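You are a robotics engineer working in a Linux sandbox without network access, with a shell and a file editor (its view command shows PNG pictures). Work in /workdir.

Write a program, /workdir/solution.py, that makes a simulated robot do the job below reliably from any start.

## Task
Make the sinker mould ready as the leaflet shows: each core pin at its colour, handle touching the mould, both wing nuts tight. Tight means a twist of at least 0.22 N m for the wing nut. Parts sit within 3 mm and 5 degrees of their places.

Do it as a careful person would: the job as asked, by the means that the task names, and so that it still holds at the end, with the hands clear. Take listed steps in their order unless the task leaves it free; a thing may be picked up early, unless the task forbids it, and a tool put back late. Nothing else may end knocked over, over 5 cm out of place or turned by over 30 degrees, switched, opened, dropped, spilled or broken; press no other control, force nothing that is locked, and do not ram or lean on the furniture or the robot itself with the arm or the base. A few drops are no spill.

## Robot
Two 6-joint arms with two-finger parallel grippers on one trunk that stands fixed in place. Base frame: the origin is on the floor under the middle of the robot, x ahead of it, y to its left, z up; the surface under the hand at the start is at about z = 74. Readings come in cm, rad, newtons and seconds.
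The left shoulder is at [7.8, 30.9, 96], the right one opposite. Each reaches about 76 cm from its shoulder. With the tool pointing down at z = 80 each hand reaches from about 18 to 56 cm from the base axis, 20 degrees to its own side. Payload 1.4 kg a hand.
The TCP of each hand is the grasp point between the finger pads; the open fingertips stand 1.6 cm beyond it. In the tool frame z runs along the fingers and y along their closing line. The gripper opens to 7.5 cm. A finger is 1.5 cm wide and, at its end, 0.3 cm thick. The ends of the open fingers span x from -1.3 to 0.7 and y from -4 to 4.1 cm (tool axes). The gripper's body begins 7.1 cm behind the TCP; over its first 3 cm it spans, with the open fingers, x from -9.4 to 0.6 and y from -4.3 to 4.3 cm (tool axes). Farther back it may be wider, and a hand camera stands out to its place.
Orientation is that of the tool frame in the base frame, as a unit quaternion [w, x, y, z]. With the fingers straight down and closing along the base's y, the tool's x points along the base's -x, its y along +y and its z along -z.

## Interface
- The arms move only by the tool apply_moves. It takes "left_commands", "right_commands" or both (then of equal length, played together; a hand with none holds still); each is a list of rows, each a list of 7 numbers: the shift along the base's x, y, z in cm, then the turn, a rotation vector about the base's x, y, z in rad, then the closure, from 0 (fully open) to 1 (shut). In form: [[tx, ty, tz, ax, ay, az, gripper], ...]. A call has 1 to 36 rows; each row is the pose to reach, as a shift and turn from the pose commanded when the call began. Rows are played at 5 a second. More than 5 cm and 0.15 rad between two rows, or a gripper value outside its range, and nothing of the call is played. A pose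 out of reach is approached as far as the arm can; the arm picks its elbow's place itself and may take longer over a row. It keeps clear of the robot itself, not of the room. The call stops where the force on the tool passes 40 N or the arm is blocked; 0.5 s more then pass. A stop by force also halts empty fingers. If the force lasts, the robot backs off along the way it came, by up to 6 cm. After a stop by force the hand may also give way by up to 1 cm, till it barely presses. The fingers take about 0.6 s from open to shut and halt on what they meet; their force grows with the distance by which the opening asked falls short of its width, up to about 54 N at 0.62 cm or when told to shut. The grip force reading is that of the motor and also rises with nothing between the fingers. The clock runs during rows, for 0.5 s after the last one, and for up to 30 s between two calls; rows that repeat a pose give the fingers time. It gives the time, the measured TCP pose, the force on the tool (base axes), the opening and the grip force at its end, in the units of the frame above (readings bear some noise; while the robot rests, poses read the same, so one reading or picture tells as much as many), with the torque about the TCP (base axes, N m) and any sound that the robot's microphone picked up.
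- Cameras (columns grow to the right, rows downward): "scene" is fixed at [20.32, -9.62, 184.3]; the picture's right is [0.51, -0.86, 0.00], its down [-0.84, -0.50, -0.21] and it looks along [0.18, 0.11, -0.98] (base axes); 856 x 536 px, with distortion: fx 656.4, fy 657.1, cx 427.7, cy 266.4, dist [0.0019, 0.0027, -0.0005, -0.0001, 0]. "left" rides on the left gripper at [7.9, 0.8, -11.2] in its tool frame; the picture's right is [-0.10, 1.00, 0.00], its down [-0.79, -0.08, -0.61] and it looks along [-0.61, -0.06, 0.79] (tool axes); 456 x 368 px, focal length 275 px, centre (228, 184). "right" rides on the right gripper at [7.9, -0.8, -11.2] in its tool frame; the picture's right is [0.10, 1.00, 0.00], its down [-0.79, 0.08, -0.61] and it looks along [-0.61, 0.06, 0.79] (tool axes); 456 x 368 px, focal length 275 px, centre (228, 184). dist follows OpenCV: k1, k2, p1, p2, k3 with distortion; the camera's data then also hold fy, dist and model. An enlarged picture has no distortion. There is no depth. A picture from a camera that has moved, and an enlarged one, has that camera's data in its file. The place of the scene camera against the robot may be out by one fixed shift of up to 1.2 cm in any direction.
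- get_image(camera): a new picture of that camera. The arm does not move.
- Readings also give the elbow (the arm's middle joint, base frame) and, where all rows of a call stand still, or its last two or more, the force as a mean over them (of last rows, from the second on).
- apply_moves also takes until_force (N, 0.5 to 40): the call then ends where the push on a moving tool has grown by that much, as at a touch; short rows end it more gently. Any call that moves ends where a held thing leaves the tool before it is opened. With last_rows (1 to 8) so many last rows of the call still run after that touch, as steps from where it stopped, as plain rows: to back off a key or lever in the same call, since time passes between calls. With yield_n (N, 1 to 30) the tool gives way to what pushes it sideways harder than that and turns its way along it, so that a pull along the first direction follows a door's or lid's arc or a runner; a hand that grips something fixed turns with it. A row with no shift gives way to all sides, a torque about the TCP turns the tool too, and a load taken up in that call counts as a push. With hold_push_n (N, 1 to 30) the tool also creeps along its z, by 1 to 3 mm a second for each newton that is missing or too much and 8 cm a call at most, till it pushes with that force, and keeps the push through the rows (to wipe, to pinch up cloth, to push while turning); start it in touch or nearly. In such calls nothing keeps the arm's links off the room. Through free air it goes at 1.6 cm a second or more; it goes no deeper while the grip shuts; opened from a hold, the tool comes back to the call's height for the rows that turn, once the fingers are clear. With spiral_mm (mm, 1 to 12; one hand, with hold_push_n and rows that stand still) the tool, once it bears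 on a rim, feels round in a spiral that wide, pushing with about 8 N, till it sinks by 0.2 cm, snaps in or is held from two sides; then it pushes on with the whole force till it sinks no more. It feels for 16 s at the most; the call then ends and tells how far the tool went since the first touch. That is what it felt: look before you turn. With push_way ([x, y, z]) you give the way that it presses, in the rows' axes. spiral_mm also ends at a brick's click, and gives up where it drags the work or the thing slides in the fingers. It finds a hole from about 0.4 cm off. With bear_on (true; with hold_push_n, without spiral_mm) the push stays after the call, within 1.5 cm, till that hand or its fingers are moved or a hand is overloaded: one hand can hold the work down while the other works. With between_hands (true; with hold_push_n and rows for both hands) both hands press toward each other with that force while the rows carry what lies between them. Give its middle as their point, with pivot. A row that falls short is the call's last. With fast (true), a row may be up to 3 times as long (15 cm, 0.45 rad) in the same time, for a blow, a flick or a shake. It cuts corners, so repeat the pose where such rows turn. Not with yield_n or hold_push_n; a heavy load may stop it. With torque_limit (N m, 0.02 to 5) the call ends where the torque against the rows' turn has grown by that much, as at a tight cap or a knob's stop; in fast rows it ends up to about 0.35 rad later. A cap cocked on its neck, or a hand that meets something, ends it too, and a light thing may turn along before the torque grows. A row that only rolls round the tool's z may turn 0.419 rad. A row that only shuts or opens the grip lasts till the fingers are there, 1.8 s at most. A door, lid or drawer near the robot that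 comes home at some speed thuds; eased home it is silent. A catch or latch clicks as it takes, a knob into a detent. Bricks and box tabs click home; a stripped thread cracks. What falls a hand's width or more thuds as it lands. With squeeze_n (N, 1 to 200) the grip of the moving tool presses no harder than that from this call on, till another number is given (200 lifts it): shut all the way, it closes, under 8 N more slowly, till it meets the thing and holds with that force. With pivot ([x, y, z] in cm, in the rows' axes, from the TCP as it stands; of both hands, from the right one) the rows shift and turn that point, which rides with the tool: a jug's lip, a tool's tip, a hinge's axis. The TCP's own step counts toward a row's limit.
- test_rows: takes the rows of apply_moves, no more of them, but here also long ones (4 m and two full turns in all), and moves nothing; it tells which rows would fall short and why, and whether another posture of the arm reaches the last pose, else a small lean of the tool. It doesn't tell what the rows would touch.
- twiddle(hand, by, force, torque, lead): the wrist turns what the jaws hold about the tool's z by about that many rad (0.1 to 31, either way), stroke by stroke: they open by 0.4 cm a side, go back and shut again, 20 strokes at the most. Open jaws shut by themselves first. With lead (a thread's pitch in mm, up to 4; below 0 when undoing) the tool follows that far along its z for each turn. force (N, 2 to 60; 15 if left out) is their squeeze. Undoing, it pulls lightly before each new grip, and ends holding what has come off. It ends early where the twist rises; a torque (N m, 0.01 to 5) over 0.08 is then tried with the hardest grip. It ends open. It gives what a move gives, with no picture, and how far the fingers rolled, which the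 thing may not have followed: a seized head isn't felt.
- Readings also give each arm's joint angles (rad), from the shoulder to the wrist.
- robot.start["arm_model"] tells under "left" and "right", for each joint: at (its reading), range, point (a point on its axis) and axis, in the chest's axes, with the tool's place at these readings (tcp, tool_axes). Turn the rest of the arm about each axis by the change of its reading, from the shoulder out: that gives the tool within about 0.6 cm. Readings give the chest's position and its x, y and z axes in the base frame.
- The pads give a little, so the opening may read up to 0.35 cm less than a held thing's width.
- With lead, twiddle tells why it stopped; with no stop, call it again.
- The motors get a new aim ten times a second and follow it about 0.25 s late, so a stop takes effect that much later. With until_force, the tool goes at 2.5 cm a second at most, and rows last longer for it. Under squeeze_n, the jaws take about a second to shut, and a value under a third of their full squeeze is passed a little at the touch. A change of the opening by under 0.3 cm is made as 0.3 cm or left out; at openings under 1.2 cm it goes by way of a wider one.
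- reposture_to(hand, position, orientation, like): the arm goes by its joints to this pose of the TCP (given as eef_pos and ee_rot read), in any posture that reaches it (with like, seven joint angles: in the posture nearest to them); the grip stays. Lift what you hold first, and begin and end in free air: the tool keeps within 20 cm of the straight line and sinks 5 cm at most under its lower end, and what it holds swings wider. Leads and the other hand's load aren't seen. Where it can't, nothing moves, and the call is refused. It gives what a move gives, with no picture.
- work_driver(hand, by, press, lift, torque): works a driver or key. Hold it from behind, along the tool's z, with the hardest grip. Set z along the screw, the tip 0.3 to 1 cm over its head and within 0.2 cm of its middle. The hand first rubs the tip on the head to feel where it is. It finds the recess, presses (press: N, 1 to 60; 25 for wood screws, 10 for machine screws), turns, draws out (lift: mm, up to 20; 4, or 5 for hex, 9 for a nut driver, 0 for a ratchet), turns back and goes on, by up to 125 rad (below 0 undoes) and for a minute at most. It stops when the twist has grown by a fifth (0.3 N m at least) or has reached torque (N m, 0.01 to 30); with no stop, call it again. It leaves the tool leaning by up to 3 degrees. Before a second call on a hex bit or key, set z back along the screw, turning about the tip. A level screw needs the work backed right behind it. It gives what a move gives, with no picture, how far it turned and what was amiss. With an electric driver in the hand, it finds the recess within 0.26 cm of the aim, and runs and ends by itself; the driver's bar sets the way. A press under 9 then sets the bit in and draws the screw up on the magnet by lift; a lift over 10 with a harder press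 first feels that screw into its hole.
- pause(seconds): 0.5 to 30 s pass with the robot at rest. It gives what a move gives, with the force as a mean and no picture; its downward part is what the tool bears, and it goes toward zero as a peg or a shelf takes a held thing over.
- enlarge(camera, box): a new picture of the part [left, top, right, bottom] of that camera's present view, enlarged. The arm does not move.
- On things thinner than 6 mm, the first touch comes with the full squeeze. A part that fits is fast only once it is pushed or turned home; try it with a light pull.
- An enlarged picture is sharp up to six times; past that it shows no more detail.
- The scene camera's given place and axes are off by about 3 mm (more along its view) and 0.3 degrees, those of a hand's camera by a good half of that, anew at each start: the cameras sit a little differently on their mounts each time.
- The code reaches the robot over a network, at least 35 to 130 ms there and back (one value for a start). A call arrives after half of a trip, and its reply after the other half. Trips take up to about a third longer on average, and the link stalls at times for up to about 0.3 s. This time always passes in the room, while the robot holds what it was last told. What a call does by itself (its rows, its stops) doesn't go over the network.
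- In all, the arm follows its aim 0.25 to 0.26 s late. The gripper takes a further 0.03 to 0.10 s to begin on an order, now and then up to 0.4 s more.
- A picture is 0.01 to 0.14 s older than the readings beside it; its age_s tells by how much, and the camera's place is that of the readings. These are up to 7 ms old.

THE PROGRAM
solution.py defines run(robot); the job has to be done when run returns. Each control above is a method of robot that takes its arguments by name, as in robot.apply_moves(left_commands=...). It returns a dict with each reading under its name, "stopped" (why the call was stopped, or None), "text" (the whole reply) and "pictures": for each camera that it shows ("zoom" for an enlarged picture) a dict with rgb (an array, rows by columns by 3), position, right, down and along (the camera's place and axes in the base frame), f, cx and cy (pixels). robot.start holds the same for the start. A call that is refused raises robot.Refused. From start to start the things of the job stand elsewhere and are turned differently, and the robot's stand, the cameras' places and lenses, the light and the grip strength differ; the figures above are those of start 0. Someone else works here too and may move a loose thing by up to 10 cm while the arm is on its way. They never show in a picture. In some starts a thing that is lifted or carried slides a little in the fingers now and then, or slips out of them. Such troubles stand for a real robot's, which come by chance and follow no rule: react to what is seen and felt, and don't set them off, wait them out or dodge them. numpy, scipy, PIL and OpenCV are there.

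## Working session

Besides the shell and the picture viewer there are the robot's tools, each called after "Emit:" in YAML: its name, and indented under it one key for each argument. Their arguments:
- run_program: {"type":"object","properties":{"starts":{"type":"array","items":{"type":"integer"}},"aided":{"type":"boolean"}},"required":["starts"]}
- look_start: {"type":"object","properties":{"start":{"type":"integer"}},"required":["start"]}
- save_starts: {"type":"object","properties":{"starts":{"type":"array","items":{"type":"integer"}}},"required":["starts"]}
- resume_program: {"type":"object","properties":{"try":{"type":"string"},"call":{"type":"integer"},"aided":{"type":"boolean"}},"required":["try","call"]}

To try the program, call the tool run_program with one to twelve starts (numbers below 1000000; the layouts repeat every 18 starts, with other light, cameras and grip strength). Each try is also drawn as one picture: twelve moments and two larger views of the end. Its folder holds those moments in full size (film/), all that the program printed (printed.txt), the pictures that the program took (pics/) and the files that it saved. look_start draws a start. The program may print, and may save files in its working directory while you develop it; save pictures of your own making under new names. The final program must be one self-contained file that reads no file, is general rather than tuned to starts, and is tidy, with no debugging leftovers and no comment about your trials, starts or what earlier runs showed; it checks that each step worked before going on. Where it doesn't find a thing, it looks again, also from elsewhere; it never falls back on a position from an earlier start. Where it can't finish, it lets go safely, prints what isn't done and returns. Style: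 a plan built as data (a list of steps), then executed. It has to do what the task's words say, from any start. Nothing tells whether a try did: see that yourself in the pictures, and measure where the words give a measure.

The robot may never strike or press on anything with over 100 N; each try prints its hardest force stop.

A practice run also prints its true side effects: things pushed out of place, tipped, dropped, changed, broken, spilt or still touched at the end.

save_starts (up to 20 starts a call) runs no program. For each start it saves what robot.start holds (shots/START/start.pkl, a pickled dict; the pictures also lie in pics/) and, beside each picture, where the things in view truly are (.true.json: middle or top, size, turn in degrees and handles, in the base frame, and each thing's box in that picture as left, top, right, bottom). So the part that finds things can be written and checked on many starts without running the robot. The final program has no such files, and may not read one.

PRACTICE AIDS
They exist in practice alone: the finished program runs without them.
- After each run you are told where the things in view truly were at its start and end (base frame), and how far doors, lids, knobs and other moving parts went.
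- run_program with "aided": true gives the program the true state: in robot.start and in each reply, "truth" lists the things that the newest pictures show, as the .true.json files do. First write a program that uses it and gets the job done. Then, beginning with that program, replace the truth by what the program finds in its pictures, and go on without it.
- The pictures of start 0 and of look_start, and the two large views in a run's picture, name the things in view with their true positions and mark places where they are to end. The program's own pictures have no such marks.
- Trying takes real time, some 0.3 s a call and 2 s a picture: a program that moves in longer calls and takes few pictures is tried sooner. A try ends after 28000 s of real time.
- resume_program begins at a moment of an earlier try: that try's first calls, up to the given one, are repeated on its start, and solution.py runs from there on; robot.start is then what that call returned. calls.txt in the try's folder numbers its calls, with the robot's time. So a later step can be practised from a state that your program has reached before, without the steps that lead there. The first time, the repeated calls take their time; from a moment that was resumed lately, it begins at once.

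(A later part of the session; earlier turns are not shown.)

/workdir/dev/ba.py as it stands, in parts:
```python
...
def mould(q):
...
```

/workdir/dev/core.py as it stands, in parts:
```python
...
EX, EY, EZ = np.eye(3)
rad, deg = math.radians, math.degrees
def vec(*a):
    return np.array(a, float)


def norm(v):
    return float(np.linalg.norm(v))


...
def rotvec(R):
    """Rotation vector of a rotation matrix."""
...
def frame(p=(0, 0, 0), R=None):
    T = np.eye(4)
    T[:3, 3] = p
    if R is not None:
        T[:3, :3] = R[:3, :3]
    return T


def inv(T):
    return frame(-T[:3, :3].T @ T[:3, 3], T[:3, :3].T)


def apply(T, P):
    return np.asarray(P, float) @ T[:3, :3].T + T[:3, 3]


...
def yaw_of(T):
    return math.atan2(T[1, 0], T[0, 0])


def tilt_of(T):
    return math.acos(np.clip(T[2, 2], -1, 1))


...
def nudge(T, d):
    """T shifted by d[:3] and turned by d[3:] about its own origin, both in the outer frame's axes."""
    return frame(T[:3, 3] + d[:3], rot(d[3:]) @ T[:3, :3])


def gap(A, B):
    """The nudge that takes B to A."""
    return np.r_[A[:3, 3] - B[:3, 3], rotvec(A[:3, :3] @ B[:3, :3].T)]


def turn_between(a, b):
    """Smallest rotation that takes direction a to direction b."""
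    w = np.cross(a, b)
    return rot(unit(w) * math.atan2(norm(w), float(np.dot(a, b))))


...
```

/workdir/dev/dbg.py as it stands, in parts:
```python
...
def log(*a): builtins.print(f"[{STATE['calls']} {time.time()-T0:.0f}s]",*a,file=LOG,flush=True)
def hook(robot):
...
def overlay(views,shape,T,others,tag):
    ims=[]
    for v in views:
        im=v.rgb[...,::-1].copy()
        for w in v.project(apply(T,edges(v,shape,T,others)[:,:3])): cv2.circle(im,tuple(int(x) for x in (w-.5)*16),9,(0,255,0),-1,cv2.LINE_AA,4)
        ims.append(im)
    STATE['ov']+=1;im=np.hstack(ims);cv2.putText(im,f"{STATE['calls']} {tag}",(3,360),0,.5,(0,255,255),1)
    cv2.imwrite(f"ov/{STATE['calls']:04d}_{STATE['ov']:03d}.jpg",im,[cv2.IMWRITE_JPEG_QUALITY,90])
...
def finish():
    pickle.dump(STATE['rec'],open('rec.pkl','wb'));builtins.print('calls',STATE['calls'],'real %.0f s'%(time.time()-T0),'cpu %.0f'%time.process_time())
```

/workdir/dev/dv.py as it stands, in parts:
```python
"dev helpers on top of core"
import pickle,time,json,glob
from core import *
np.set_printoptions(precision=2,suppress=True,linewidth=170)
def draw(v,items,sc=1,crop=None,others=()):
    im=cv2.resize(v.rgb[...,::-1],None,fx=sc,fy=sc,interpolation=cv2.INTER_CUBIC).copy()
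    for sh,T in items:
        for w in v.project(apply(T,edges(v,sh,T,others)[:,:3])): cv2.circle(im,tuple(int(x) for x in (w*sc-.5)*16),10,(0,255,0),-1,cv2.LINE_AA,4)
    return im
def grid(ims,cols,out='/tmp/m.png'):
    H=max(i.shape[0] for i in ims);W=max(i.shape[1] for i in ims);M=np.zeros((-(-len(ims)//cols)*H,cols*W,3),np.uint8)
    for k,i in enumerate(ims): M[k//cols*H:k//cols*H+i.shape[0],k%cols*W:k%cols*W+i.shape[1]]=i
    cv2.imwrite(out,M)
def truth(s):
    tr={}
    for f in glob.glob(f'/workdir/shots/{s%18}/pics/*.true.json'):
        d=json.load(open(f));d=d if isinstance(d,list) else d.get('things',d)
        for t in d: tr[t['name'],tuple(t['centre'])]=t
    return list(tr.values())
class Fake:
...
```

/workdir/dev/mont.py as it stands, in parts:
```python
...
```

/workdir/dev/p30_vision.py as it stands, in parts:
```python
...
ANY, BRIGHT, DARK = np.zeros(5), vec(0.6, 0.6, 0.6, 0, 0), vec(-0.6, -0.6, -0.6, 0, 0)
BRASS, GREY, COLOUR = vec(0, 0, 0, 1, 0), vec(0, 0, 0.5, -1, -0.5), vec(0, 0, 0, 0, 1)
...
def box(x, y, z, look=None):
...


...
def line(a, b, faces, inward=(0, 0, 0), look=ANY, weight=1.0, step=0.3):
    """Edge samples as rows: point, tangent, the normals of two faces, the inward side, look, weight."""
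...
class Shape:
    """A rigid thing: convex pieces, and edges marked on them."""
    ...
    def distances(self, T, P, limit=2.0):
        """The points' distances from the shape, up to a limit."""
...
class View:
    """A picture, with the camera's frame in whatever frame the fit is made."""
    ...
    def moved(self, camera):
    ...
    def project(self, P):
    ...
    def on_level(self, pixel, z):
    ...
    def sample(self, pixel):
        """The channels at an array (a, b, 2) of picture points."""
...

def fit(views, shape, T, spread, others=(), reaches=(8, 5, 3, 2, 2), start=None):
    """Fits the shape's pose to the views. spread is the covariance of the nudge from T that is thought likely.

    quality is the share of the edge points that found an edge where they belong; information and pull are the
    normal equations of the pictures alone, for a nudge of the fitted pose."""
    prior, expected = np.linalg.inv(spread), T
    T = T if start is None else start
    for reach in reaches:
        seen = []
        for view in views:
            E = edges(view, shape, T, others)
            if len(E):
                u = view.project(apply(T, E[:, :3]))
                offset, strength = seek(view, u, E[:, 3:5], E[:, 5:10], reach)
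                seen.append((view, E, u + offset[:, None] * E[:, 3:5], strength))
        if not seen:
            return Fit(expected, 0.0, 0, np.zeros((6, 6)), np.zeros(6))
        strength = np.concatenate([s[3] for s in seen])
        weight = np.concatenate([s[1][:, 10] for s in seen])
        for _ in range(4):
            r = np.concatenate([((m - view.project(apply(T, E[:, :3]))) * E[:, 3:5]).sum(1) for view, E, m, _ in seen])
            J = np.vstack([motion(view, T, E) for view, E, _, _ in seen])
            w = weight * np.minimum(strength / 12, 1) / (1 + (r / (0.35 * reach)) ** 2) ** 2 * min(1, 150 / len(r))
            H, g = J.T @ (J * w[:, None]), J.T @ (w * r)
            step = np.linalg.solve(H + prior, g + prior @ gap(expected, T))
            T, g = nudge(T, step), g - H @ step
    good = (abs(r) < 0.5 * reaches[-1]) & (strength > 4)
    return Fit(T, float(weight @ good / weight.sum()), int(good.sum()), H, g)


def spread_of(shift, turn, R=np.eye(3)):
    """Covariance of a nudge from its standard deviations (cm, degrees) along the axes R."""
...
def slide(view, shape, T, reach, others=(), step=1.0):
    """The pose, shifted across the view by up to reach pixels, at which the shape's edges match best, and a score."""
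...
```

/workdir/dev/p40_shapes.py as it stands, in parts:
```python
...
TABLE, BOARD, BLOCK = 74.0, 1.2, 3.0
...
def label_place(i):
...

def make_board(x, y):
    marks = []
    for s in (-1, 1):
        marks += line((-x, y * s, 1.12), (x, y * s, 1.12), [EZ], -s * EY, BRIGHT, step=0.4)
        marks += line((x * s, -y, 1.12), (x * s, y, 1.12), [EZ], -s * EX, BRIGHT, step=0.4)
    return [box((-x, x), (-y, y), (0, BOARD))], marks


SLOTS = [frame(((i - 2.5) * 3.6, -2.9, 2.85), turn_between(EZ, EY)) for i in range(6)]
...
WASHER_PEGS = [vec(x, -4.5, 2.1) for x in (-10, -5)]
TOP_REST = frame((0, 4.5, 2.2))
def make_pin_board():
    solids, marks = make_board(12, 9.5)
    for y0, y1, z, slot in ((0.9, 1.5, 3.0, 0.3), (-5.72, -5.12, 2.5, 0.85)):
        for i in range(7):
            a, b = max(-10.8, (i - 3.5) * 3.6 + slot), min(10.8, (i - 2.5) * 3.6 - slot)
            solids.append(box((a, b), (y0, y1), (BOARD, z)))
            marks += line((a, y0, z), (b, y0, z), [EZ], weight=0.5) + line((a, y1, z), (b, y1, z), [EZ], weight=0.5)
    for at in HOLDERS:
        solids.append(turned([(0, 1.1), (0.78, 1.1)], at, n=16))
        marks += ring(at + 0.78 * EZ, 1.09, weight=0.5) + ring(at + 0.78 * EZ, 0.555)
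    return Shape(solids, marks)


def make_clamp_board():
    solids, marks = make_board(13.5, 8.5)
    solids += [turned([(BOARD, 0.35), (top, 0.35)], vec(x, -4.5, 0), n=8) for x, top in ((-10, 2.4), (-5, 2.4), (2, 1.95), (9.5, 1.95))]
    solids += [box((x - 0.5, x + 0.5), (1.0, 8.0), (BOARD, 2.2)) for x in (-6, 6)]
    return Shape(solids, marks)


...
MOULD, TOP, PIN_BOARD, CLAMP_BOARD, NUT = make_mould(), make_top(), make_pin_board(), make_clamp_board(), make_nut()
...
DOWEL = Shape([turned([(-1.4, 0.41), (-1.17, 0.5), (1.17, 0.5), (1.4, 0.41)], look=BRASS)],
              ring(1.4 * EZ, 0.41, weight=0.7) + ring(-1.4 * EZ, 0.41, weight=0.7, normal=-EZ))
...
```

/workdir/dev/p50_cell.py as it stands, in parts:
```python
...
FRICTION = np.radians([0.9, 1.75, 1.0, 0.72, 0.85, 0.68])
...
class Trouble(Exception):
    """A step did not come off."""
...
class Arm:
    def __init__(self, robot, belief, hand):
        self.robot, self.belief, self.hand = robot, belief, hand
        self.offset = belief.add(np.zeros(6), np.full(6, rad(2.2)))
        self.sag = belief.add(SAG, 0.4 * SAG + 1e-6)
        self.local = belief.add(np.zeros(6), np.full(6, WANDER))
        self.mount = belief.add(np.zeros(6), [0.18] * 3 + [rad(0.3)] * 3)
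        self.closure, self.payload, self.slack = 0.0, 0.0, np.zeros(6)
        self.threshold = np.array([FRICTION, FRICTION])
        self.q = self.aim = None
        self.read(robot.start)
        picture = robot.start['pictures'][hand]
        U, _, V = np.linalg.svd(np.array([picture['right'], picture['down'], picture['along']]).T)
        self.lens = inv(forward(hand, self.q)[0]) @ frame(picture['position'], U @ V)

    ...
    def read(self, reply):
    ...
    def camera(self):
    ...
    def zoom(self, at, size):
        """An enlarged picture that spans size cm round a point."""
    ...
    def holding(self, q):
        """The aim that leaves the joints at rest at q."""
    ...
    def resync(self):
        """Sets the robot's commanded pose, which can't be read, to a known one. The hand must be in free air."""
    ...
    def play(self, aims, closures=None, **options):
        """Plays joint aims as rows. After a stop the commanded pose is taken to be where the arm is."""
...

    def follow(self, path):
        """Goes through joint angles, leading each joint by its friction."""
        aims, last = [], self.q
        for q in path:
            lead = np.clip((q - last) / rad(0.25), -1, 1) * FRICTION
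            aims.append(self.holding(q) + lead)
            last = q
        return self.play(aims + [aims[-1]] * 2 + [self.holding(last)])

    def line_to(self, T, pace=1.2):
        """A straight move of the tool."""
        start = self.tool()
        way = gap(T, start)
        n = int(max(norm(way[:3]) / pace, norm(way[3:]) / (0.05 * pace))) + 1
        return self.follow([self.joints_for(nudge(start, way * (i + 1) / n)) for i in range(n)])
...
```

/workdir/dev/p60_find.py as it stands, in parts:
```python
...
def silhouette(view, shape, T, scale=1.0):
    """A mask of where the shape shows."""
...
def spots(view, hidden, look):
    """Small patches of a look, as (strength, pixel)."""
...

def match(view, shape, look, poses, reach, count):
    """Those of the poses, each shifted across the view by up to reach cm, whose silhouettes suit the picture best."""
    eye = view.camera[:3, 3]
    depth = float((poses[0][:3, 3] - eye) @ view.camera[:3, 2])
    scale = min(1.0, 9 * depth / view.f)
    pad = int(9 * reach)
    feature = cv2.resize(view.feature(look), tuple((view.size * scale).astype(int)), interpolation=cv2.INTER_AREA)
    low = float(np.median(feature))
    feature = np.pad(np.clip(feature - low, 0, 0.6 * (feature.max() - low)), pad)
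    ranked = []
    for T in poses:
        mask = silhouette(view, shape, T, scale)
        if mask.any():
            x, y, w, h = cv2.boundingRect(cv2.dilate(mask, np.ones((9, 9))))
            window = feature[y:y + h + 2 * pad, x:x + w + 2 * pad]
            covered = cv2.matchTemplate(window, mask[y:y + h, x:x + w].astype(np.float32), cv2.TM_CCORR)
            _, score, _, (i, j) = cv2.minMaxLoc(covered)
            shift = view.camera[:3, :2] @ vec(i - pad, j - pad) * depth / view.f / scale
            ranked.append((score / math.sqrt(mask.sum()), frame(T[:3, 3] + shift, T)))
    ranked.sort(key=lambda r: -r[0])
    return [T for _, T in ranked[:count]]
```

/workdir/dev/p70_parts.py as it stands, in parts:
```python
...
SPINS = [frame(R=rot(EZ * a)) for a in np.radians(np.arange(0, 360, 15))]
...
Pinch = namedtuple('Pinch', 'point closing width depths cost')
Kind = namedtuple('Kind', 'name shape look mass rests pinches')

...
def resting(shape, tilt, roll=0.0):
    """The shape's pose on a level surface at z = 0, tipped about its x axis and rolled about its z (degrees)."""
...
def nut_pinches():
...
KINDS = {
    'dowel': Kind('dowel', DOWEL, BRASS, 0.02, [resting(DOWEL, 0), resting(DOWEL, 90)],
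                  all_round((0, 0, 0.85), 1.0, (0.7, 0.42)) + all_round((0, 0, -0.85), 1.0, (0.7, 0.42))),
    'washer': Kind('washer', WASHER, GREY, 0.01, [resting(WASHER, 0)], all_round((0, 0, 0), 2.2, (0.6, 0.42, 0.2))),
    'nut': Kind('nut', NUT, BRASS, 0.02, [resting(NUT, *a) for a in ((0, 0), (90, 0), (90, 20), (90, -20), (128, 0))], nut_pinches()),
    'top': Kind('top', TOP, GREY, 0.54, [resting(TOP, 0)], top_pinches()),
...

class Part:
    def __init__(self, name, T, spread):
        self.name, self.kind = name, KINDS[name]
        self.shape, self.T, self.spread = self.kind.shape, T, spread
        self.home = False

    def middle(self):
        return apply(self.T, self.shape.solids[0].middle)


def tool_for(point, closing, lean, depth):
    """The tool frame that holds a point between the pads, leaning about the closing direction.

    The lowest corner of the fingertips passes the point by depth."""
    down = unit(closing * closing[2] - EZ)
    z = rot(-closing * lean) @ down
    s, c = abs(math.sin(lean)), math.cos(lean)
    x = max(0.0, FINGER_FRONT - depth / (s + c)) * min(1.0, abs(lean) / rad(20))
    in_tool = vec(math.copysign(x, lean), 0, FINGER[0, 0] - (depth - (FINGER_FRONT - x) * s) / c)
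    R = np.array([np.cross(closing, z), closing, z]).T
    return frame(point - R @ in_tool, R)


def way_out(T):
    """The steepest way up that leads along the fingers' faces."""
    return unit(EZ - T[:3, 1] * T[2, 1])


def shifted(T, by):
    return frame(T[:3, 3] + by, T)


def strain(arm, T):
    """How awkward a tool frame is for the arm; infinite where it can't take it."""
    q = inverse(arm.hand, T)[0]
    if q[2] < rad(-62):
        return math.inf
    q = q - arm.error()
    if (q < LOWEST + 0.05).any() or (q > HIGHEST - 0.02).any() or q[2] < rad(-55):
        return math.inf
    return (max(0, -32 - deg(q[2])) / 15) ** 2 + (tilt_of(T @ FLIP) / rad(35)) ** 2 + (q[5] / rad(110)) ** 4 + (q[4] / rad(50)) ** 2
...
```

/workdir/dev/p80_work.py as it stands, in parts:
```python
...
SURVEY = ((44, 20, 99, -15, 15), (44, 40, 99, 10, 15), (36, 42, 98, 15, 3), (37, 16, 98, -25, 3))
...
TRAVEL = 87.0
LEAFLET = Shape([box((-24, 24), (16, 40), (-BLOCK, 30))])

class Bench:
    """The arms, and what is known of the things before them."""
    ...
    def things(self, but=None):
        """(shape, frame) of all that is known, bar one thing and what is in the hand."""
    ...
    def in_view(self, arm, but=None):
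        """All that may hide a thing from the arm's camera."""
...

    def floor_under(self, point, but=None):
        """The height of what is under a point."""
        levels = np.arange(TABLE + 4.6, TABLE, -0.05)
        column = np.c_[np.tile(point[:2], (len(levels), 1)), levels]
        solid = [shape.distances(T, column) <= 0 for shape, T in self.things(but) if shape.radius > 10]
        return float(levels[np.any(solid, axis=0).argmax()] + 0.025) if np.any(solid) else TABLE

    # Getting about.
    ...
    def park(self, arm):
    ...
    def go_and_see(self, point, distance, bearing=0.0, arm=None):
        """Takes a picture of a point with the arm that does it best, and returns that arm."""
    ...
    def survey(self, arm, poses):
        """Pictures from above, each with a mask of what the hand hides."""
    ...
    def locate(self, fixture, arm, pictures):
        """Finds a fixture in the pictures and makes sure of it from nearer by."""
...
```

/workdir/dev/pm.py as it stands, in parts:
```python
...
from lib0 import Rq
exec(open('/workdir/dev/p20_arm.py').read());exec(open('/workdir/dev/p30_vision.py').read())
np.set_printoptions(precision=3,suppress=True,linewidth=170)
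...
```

```bash
cd /workdir/dev; python - <<'E'
import re
def sub(f,a,b,n=1):
    s=open(f).read();assert a in s,(f,a);open(f,'w').write(s.replace(a,b,n))
# clamp board: far side is hidden by the top
sub('p40_shapes.py','''def make_board(x, y):
    marks = []
    for s in (-1, 1):
        marks += line((-x, y * s, 1.12), (x, y * s, 1.12), [EZ], -s * EY, BRIGHT, step=0.4)
        marks += line((x * s, -y, 1.12), (x * s, y, 1.12), [EZ], -s * EX, BRIGHT, step=0.4)
    return''','''def make_board(x, y, free):
    """A board whose edges show up to y = free."""
    marks = []
    for s in (-1, 1):
        marks += line((x * s, -y, 1.12), (x * s, free, 1.12), [EZ], -s * EX, BRIGHT, step=0.3)
        if s * y <= free:
            marks += line((-x, y * s, 1.12), (x, y * s, 1.12), [EZ], -s * EY, BRIGHT, step=0.4)
    return''')
sub('p40_shapes.py','make_board(12, 9.5)','make_board(12, 9.5, 9.5)')
sub('p40_shapes.py','make_board(13.5, 8.5)','make_board(13.5, 8.5, 3)')
# edge bias
sub('p30_vision.py','''def fit(views, shape, T, spread, others=(), reaches=(8, 5, 3, 2, 2), start=None):
    """Fits the shape's pose to the views. spread is the covariance of the nudge from T that is thought likely.
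''','''def fit(views, shape, T, spread, others=(), reaches=(8, 5, 3, 2, 2), start=None, bloom=0.01):
    """Fits the shape's pose to the views. spread is the covariance of the nudge from T that is thought likely,
    and bloom the pixels by which the shape may look too large or too small all round.
''')
sub('p30_vision.py','''            H, g = J.T @ (J * w[:, None]), J.T @ (w * r)
''','''            common, total = J.T @ w, w.sum() + bloom ** -2
            H, g = J.T @ (J * w[:, None]) - np.outer(common, common) / total, J.T @ (w * r) - common * (w @ r) / total
''')
sub('p60_find.py','''def match(view, shape, look, poses, reach, count):
    """Those of the poses, each shifted across the view by up to reach cm, whose silhouettes suit the picture best."""''','''def match(view, shape, look, poses, reach):
    """(score, pose) for each pose, shifted across the view by up to reach cm to where its silhouette suits best."""''')
sub('p60_find.py','''    ranked.sort(key=lambda r: -r[0])
    return [T for _, T in ranked[:count]]''','''    return sorted(ranked, key=lambda r: -r[0])


def paint_at(view, points):
    """The colour that most of these points have, or None."""
    pixels = view.project(points)
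    r, g, b = view.sample(pixels[None])[0, :, :3].T + 8
    votes = {'blue': b > 1.35 * r, 'red': r > 2 * g, 'yellow': (g > 2.1 * b) & (r < 1.6 * g)}
    colour = max(votes, key=lambda name: votes[name].sum())
    return colour if (votes[colour] & view.inside(pixels)).mean() > 0.3 else None''')
sub('p70_parts.py','''class Part:
    def __init__(self, name, T, spread):
        self.name, self.kind = name, KINDS[name]
        self.shape, self.T, self.spread = self.kind.shape, T, spread
        self.home = False

    def middle(self):
        return apply(self.T, self.shape.solids[0].middle)
''','''class Part:
    """A loose thing. Its pose is kept against a fixture's, so that it follows corrections of that."""

    def __init__(self, name, anchor, T, spread):
        self.name, self.kind, self.shape, self.home = name, KINDS[name], KINDS[name].shape, False
        self.put(anchor, T, spread)

    def put(self, anchor, T, spread):
        self.anchor, self.local, self.spread = anchor, inv(anchor.T) @ T, spread

    @property
    def T(self):
        return self.anchor.T @ self.local

    def middle(self):
        return apply(self.T, self.shape.solids[0].middle)


Sighting = namedtuple('Sighting', 'T spread quality count')


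def sight(view, others, shape, T, spread, reach=0.0):
    """Fits a part in a view, looking for it up to reach cm to the side."""
    start = None
    if reach:
        pixels = reach * view.f / norm(T[:3, 3] - view.camera[:3, 3])
        start = slide(view, shape, T, pixels, others, max(1.0, pixels / 16))[0]
    fitted = fit([view], shape, T, spread, others, (10, 6, 4, 3, 3), start, bloom=0.4)
    return Sighting(fitted.T, np.linalg.inv(np.linalg.inv(spread) + fitted.information), fitted.quality, fitted.count)


def likely_poses(kind, at):
    """Poses in which a part may lie with its middle over a point of a level surface."""
    poses = []
    for rest in kind.rests + kind.leans:
        rest = shifted(rest, -apply(rest, kind.shape.solids[0].middle) * (1, 1, 0))
        upright = abs(rest[2, 2]) > 0.99 and kind.name in ('dowel', 'washer')
        poses += [frame(at) @ spin @ rest for spin in SPINS[:1 if upright else None]]
    return poses
''')
sub('p70_parts.py',"'name shape look mass rests pinches')","'name shape look mass rests pinches leans', defaults=[[]])")
sub('p70_parts.py',"(128, 0))], nut_pinches()),","(128, 0))], nut_pinches(),\n                [resting(NUT, tilt, roll) for tilt in (22, 45, 68, 110, 150) for roll in range(0, 180, 30)] + [resting(NUT, 180)]),")
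# learned drag in follow
sub('p50_cell.py','''        aims, last = [], self.q
        for q in path:
            lead = np.clip((q - last) / rad(0.25), -1, 1) * FRICTION
            aims.append(self.holding(q) + lead)
            last = q
        return self.play(aims + [aims[-1]] * 2 + [self.holding(last)])
''','''        aims, last = [], self.q
        for q in path:
            pace = np.clip((q - last) / rad(0.25), -1, 1)
            way = (pace > 0).astype(int)
            aims.append(self.holding(q) + pace * self.drag[way, range(6)])
            last = q
        arrived = self.play(aims + [aims[-1]] * 2 + [self.holding(last)])
        if arrived and free:
            self.drag[way, range(6)] += 0.3 * pace * np.clip(last - self.q, -rad(0.6), rad(0.6))
            self.drag = np.clip(self.drag, 0, 1.5 * FRICTION)
        return arrived
''')
sub('p50_cell.py','''    def follow(self, path):
        """Goes through joint angles, leading each joint by its friction."""''','''    def follow(self, path, free=True):
        """Goes through joint angles, leading each joint by its friction, which it learns while it is free."""''')
sub('p50_cell.py',"        self.threshold = np.array([FRICTION, FRICTION])\n","        self.threshold, self.drag = np.array([FRICTION, FRICTION]), 0.7 * np.array([FRICTION, FRICTION])\n")
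sub('p80_work.py','''    def floor_under(self, point, but=None):
        """The height of what is under a point."""
        levels = np.arange(TABLE + 4.6, TABLE, -0.05)
        column = np.c_[np.tile(point[:2], (len(levels), 1)), levels]
        solid = [shape.distances(T, column) <= 0 for shape, T in self.things(but) if shape.radius > 10]
        return float(levels[np.any(solid, axis=0).argmax()] + 0.025) if np.any(solid) else TABLE
''','''    def first_solid(self, points, but=None):
        """The first of the points that lies in the table or in one of the large things."""
        inside = [shape.distances(T, points) <= 0 for shape, T in self.things(but) if shape.radius > 10]
        return points[np.any(inside + [points[:, 2] <= TABLE], axis=0).argmax()]

    def floor_under(self, point, but=None):
        """The height of the surface under a point."""
        column = np.outer(np.arange(TABLE + 4.625, TABLE - 0.1, -0.05), EZ) + point * (1, 1, 0)
        return float(np.median([self.first_solid(column + 0.6 * S[:3, 0], but)[2] for S in SPINS[::5]])) + 0.025

    def nearest_fixture(self, point):
        return min((f for f in self.fixtures if f.found), key=lambda f: norm(f.T[:3, 3] - point))
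''')
sub('p80_work.py','LEAFLET = Shape([box((-24, 24), (16, 40), (-BLOCK, 30))])','LEAFLET = Shape([box((-24, 24), (19, 60), (-BLOCK, 30))])\nLOOSE = spread_of(0.12, 0.4)')
open('p80_work.py','a').write('''
    # Loose parts.

    def add_part(self, name, T, spread):
        self.parts.append(Part(name, self.nearest_fixture(T[:3, 3]), T, spread))
        return self.parts[-1]

    def settled(self, part, seen):
        """The sighting, put right by the surface that the part rests on if it lies in a pose of rest."""
        T, floor = seen.T, self.floor_under(apply(seen.T, part.shape.solids[0].middle), part)
        for rest in part.kind.rests:
            for up in rest[2, :3] * np.array([(1, 1, 1), (-1, -1, 1)] + [(1, 1, -1)] * (part.name in ('dowel', 'washer'))):
                tip = rotvec(turn_between(T[:3, :3] @ up, EZ))
                miss = vec(floor + rest[2, 3] - T[2, 3], tip[0], tip[1])
                S = seen.spread[2:5, 2:5] + np.diag([0.12, rad(2), rad(2)]) ** 2
                if miss @ np.linalg.solve(S, miss) < 12:
                    gain = seen.spread[:, 2:5] @ np.linalg.inv(S)
                    return seen._replace(T=nudge(T, gain @ miss), spread=seen.spread - gain @ seen.spread[2:5])
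        return seen

    def close_up(self, arm, part):
        view = arm.zoom(part.middle(), 2 * part.shape.radius + 2.5) if part.shape.radius < 10 else arm.wide.moved(arm.camera())
        return view, self.in_view(arm, part)

    def observe(self, arm, part, reach=0.7):
        """Corrects a part's pose from where the arm last looked. Tells whether the part is there."""
        view, others = self.close_up(arm, part)
        seen = sight(view, others, part.shape, part.T, part.spread + LOOSE, reach)
        if seen.quality < 0.55 or seen.count < 20:
            return False
        part.put(part.anchor, seen.T, seen.spread)
        return True

    def leads(self, pictures, look, wanted=None):
        """Points of surfaces over which something of a look shows, bar known things; the most striking first."""
        found = []
        for view, hidden in pictures:
            for part in self.parts:
                if part.kind.look is look and part is not wanted:
                    hidden = hidden | cv2.dilate(silhouette(view, part.shape, part.T), np.ones((9, 9)))
            for strength, pixel in spots(view, hidden, look):
                ray = view.on_level(pixel, TABLE + 0.8) - view.camera[:3, 3]
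                point = self.first_solid(view.camera[:3, 3] - 0.8 * EZ + np.outer(np.linspace(0.5, 1.01, 120), ray), wanted)
                x, y, _ = apply(inv(self.mould.T), point)
                printed = LEAFLET.distances(self.mould.T, point[None] + EZ)[0] < 0 or (abs(x) < 10 and abs(y + 6.8) < 2.2)
                if not printed and 20 < point[0] < 82 and abs(point[1]) < 72:
                    found.append((strength, point))
        points = []
        for _, point in sorted(found, key=lambda f: -f[0]):
            if all(norm((point - other)[:2]) > 3 for other in points):
                points.append(point)
        return points

    def recognise(self, point, names):
        """Looks at a point from two sides, and gives the part of one of these names that lies there, or None."""
        arm, views, guesses = None, [], []
        for bearing in (28, -28):
            arm = self.go_and_see(point, 18, bearing, arm)
            size = 2 * max(KINDS[name].shape.radius for name in names) + 4.5
            views.append((arm.zoom(point + 0.8 * EZ, size), self.in_view(arm)))
            ranked = [(score, name, T) for name in names
                      for score, T in match(views[-1][0], KINDS[name].shape, KINDS[name].look, likely_poses(KINDS[name], point), 2.2)]
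            guesses += [(name, T, len(views) - 1) for _, name, T in sorted(ranked, key=lambda r: -r[0])[:10]]
            if not guesses:
                return None
            point = apply(guesses[0][1], KINDS[guesses[0][0]].shape.solids[0].middle)
            point[2] = self.floor_under(point)
        best, found = 0.0, None
        for name, T, first in guesses:
            shape, seen, fits = KINDS[name].shape, Sighting(T, spread_of((1.0, 1.0, 0.5), 15), 0, 0), []
            for turn, reach in enumerate((0.2, 0.9, 0.3, 0.3)):
                seen = sight(*views[(first + turn) % 2], shape, seen.T, seen.spread + LOOSE, reach)
                fits.append(seen)
            score = fits[2].quality * fits[3].quality
            if score > 0.3 and score * (fits[2].count + fits[3].count) ** 0.5 > best:
                best, found = score * (fits[2].count + fits[3].count) ** 0.5, (name, seen)
        if found is None:
            return None
        part = self.add_part(found[0], found[1].T, found[1].spread)
        part.put(part.anchor, *self.settled(part, found[1])[:2])
        return part

    def expect(self, arm, name, T, spread):
        """The part, if it shows where it is kept."""
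        part = self.add_part(name, T, spread)
        if not self.observe(arm, part):
            self.parts.remove(part)

    def stock_pins(self):
        board = self.pin_board
        for slots in (SLOTS[:3], SLOTS[3:]):
            arm = self.go_and_see(board.T[:3, :3] @ vec(slots[1][0, 3], -2, 2) + board.T[:3, 3], 24, arm=self.arms['left'])
            for slot in slots:
                handle = apply(board.T @ slot, np.outer(np.linspace(-2.5, -0.6, 9), EZ))
                colour = paint_at(arm.wide.moved(arm.camera()), handle)
                if colour:
                    self.expect(arm, colour + ' pin', board.T @ slot, spread_of((0.1, 0.3, 0.1), 2, board.T))

    def stock_clamps(self):
        board = self.clamp_board
        arm = self.go_and_see(apply(board.T, (-3, 1, 2)), 30, arm=self.arms['right'])
        self.expect(arm, 'top', board.T @ TOP_REST, spread_of((0.4, 0.4, 0.1), (0.5, 0.5, 2)))
        for at in WASHER_PEGS:
            self.expect(arm, 'washer', board.T @ frame(at), spread_of(0.1, 1))

    def read_labels(self):
        """The colour of each groove's label."""
        for bearing in (0, 25, -25):
            arm = self.go_and_see(apply(self.mould.T, (0, -5, -2)), 26, bearing)
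            face = np.array([(x, y, 0) for x in np.linspace(-1.1, 1.1, 9) for y in (-0.55, -0.3, 0, 0.3)])
            colours = [paint_at(arm.wide.moved(arm.camera()), apply(self.mould.T, label_place(i) + face)) for i in range(6)]
            if all(colours):
                return colours
        raise Trouble('the labels could not be read')
''')
E
cat >> dbg.py <<'E'
_sight=sight
QUIET=[False]
def sight(view,others,shape,T,spread,reach=0.0):
    s=_sight(view,others,shape,T,spread,reach)
    if not QUIET[0]:
        d=gap(s.T,T);log(f'  sight q {s.quality:.2f} n {s.count}',d[:3],np.degrees(d[3:]).round(1),'sd',np.sqrt(np.diag(s.spread))[:3]);overlay([view],shape,s.T,others,f'{s.quality:.2f}')
    return s
_rec=Bench.recognise
def recognise(self,point,names):
    QUIET[0]=True;V=[];z={h:a.zoom for h,a in self.arms.items()}
    for h,a in self.arms.items(): a.zoom=lambda *x,h=h:(V.append(z[h](*x)),V[-1])[1]
    t=time.process_time();p=_rec(self,point,names);QUIET[0]=False
    for a in self.arms.values(): del a.zoom
    log('recognise',point,'->',p and (p.name,p.middle(),round(deg(tilt_of(p.T))),round(deg(yaw_of(p.T)))),'cpu %.1f'%(time.process_time()-t))
    overlay(V,p.shape if p else DOWEL,p.T if p else frame(point),[],p.name if p else 'none')
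    return p
Bench.recognise=recognise
def true_parts(B,names=None):
    "compare with truth in the mould's frame"
    tr=STATE['truth'];m=[t for t in tr if t['name']=='sinker mould']
    return [(t['name'],t['centre'],t['yaw'],t['tilt']) for t in tr if not names or any(n in t['name'] for n in names)]
E
cat > x1.py <<'E'
import pickle,time,traceback
np.set_printoptions(precision=2,suppress=True,linewidth=170)
exec(open('/workdir/dev/dbg.py').read())
def run(robot):
  hook(robot)
  try:
    B=Bench(robot)
    for a in B.arms.values(): a.resync();B.park(a)
    for h,F in(('right',(B.mould,B.clamp_board)),('left',(B.pin_board,))):
        a=B.arms[h];P=B.survey(a,SURVEY)
        for f in F:
            ok=B.locate(f,a,P);log(f.name,ok,f.T[:2,3],round(deg(yaw_of(f.T)),1))
            for br in(35,-35): B.go_and_see(f.T[:3,3],27,br,a)
        if h=='right': print(B.read_labels());B.stock_clamps()
        else: B.stock_pins()
        P=B.survey(a,SURVEY)
        L=B.leads(P,BRASS);log('leads',np.array(L));pickle.dump([(v.rgb,v.camera,hd) for v,hd in P],open(f'survey_{h}.pkl','wb'))
        for p in L[:4]:
            if all(norm((p-q.middle())[:2])>2.5 for q in B.parts if q.kind.look is BRASS): B.recognise(p,('dowel','nut'))
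    for p in B.parts:print(p.name,p.middle().round(1),round(deg(tilt_of(p.T))),round(deg(yaw_of(p.T))))
    for a in B.arms.values():log(np.degrees(a.drag))
  except Exception: print(traceback.format_exc()[-600:])
  finish()
E
python build.py x1.py
```

```text
(no output)
```

Emit:
run_program:
  starts: [3]
  aided: true

```text
start 3: the program ran to its end; ended at 192 s after 121 calls; force stops 0; side effects: none; picture: runs/015_start3/film.png
truly, at the start (base frame, cm): sinker mould middle [44.0, -5.6, 77.1], turned -92.0 degrees; blue core pin middle [47.9, 30.2, 76.8], turned -95.0 degrees; red core pin middle [48.3, 33.8, 76.8], turned -95.0 degrees; yellow core pin middle [48.6, 37.4, 76.8], turned -95.0 degrees; red core pin middle [46.9, 19.5, 76.8], turned -95.0 degrees; blue core pin middle [47.6, 26.6, 76.8], turned -95.0 degrees; yellow core pin middle [47.3, 23.0, 76.8], turned -95.0 degrees; brass dowel middle [56.6, 31.6, 76.6], turned 85.0 degrees; brass dowel middle [60.7, 5.6, 75.4], turned 153.0 degrees; mould top middle [58.2, -38.5, 76.9], turned -99.0 degrees; thick washer middle [50.9, -27.2, 76.1], turned 81.0 degrees; thick washer middle [50.1, -32.1, 76.1], turned 81.0 degrees; wing nut middle [36.3, -36.3, 75.0], turned -153.0 degrees; wing nut middle [45.7, -51.4, 75.3], turned 81.0 degrees; pin board middle [49.1, 28.3, 75.5], turned -95.0 degrees; clamp board middle [53.7, -37.8, 75.2], turned -99.0 degrees
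truly, at the end (base frame, cm): sinker mould middle [44.0, -5.6, 77.1], turned -92.0 degrees; blue core pin middle [47.9, 30.2, 76.8], turned -95.0 degrees; red core pin middle [48.3, 33.8, 76.8], turned -95.0 degrees; yellow core pin middle [48.6, 37.4, 76.8], turned -95.0 degrees; red core pin middle [46.9, 19.5, 76.8], turned -95.0 degrees; blue core pin middle [47.6, 26.6, 76.8], turned -95.0 degrees; yellow core pin middle [47.3, 23.0, 76.8], turned -95.0 degrees; brass dowel middle [56.6, 31.6, 76.6], turned 85.0 degrees; brass dowel middle [60.7, 5.6, 75.4], turned 153.0 degrees; mould top middle [58.2, -38.5, 76.9], turned -99.0 degrees; thick washer middle [50.9, -27.2, 76.1], turned 81.0 degrees; thick washer middle [50.1, -32.1, 76.1], turned 81.0 degrees; wing nut middle [36.3, -36.3, 75.0], turned -153.0 degrees; wing nut middle [45.7, -51.4, 75.3], turned 81.0 degrees; clamp board middle [53.7, -37.8, 75.2], turned -99.0 degrees; pin board middle [49.1, 28.3, 75.5], turned -95.0 degrees
['blue', 'red', 'yellow', 'red', 'blue', 'yellow']
top [ 57.8 -38.8  76.9] 0 -100
washer [ 50.6 -27.4  76.1] 0 -100
washer [ 49.8 -32.3  76. ] 0 -100
nut [ 35.9 -36.3  74.6] 2 26
nut [ 45.3 -51.4  75.1] 45 80
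yellow pin [46.  37.5 77. ] 91 -96
red pin [45.6 34.  76.9] 91 -96
blue pin [45.3 30.4 76.8] 90 -96
blue pin [44.9 26.8 76.8] 90 -96
yellow pin [44.5 23.3 76.9] 91 -96
red pin [44.1 19.7 76.9] 91 -96
dowel [57.2 31.4 76.5] 0 7
dowel [60.7  5.4 75.5] 1 -3
calls 121 real 88 s cpu 32
```

```bash
cd /workdir/runs/015_start3; grep -v "fix " log.txt | cut -c1-170; cd ov; L=$(grep recognise ../log.txt | sed 's/^\[\([0-9]*\).*/\1/' | while read n; do ls $(printf %04d $n)_* | tail -1; done); python /workdir/dev/mont.py /tmp/m.png 2 0.7 $L
```

```text
[14 9s] mould True [45.74 -4.42] -86.9
[20 14s] clamp board True [ 54.17 -37.03] -96.3
[28 19s]   sight q 0.98 n 600 [ 0.    0.07 -0.05] [-0.2  0.3  0.2] sd [0.04 0.03 0.05]
[29 19s]   sight q 0.84 n 109 [-0.04  0.04  0.  ] [ 0.4 -0.2  0. ] sd [0.04 0.03 0.1 ]
[30 19s]   sight q 0.69 n 88 [ 0.05  0.08 -0.14] [-0.4  0.2 -0.1] sd [0.04 0.01 0.1 ]
[38 23s] leads [[ 43.04  29.52  73.95]
 [ 35.69 -34.66  73.95]
 [ 46.28 -50.31  73.95]
 [ 59.88   9.95  73.95]
 [ 43.19   9.18  76.93]
 [ 55.27 -42.84  75.09]
 [ 55.74 -38.34  75.09]
 [ 56.41 -26.82  76.15]
 [ 55.99 -30.36  76.15]
 [ 56.11 -35.04  75.09]
 [ 79.21  59.03  73.95]
 [ 59.43 -42.53  77.5 ]
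 [ 55.62 -46.73  77.51]
 [ 46.   -13.3   76.86]
 [ 60.38 -35.46  77.44]
 [ 58.15 -24.23  77.5 ]
 [ 62.77 -22.66  75.11]
 [ 77.75 -64.65  73.95]
 [ 45.79   5.67  76.93]
 [ 64.92 -36.69  73.95]
 [ 47.08  -8.21  76.93]
 [ 71.54 -64.99  73.95]
 [ 40.58  34.78  73.95]
 [ 40.89   3.59  74.66]
 [ 49.4    2.37  73.95]
 [ 46.28 -17.61  73.95]
 [ 40.8   -7.64  74.66]
 [ 40.97  -0.39  74.66]
 [ 41.34  -4.17  74.68]
 [ 44.49  35.38  73.95]
 [ 48.67 -36.16  75.11]
 [ 45.47  38.54  73.95]
 [ 38.15 -67.74  73.95]
 [ 34.88 -67.91  73.95]
 [ 47.11   0.27  76.93]
 [ 45.53 -67.33  73.95]
 [ 41.38 -67.55  73.95]
 [ 42.22 -16.3   74.68]
 [ 50.83 -67.05  73.95]
 [ 41.5  -11.83  74.66]
 [ 66.27 -66.24  73.95]
 [ 59.62 -39.13  77.5 ]
 [ 60.89 -28.59  77.5 ]]
[45 29s] recognise [43.04 29.52 73.95] -> None cpu 2.9
[52 36s] recognise [ 35.69 -34.66  73.95] -> ('nut', array([ 36.06, -35.37,  74.63]), 2, 28) cpu 3.0
[58 42s] recognise [ 46.28 -50.31  73.95] -> ('nut', array([ 45.92, -50.08,  75.13]), 45, 82) cpu 2.8
[65 48s] recognise [59.88  9.95 73.95] -> None cpu 2.5
[75 56s] pin board True [48.97 28.28] -96.2
[82 59s]   sight q 0.98 n 128 [-0.04 -0.02  0.12] [-0.2  0.8  0.4] sd [0.03 0.02 0.09]
[83 59s]   sight q 1.00 n 125 [-0.03 -0.    0.05] [0.2 1.  0. ] sd [0.03 0.01 0.1 ]
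[84 59s]   sight q 1.00 n 128 [ 0.01 -0.02 -0.06] [-0.2 -0.2 -0.1] sd [0.03 0.01 0.1 ]
[87 60s]   sight q 1.00 n 122 [ 0.05  0.03 -0.07] [ 0.2 -0.1  0.1] sd [0.03 0.01 0.1 ]
[88 60s]   sight q 1.00 n 121 [0.   0.02 0.05] [0.  0.7 0.1] sd [0.03 0.01 0.1 ]
[89 61s]   sight q 0.98 n 119 [0.02 0.04 0.05] [ 0.7  0.7 -0.1] sd [0.03 0.02 0.1 ]
[97 64s] leads [[ 58.02  31.71  75.97]
 [ 62.59   4.51  73.95]
 [ 43.94  59.28  73.95]
 [ 28.93  59.41  73.95]
 [ 42.32 -19.18  74.67]
 [ 80.08  58.08  73.95]
 [ 65.06  58.14  73.95]
 [ 41.42   8.67  73.95]
 [ 47.98   4.31  76.91]
 [ 42.59  -9.98  74.67]
 [ 51.42  -4.49  73.95]
 [ 44.65   7.04  74.8 ]
 [ 45.77  27.99  75.12]
 [ 42.86  -5.97  74.8 ]
 [ 38.15  59.62  73.95]
 [ 51.25  35.25  75.55]
 [ 42.94  -1.53  74.8 ]
 [ 48.35  -9.69  76.91]
 [ 42.7   18.46  75.12]
 [ 49.32  17.9   75.41]
 [ 47.48  59.45  73.95]
 [ 32.1   59.64  73.95]
 [ 44.85 -16.81  77.13]
 [ 69.06  59.19  73.95]
 [ 48.86  -0.66  76.91]]
[103 69s] recognise [58.02 31.71 75.97] -> ('dowel', array([57.22, 31.36, 76.5 ]), 0, 7) cpu 2.6
[109 75s] recognise [62.59  4.51 73.95] -> ('dowel', array([60.74,  5.38, 75.51]), 1, -3) cpu 2.7
[115 82s] recognise [43.94 59.28 73.95] -> None cpu 3.2
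[121 88s] recognise [28.93 59.41 73.95] -> None cpu 3.2
[121 88s] [[0.48 1.47 1.19 0.92 0.7  0.77]
 [0.49 1.42 0.85 0.84 0.68 0.77]]
[121 88s] [[0.7  1.55 1.33 1.08 0.89 0.81]
 [0.64 1.36 1.13 0.71 0.96 0.83]]
```

View /tmp/m.png

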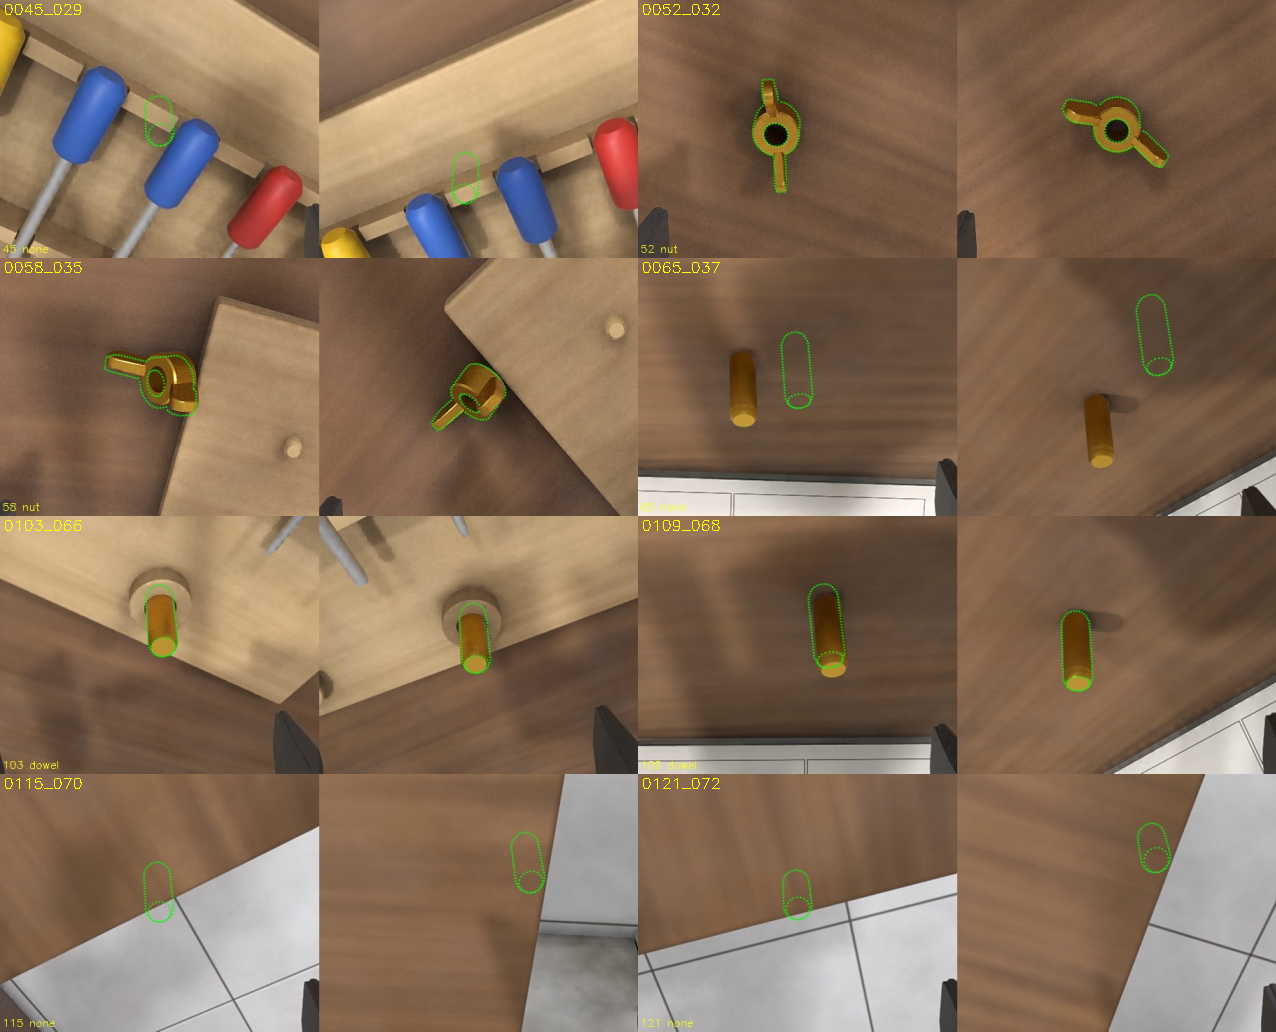

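```bash
cd /workdir/dev; cat > t2.py <<'E'
from dv import *
ims=[]
for h in('right','left'):
    for rgb,cam,hd in pickle.load(open(f'../runs/015_start3/survey_{h}.pkl','rb')):
        v=View(dict(rgb=rgb,f=275,cx=228,cy=184),cam);im=rgb[...,::-1].copy()
        for s,p in spots(v,hd,BRASS):
            c=v.sample(p[None,None])[0,0]
            if s>17:
                cv2.circle(im,tuple(p.astype(int)),7,(0,255,0),1);cv2.putText(im,f'{s:.0f}/{c[3]:.0f}',tuple((p+(6,0)).astype(int)),0,.35,(255,255,0),1)
        ims.append(im)
grid([ims[i] for i in(0,1,3,4,5,7)],3)
E
./r t2.py
```

```text
(no output)
```

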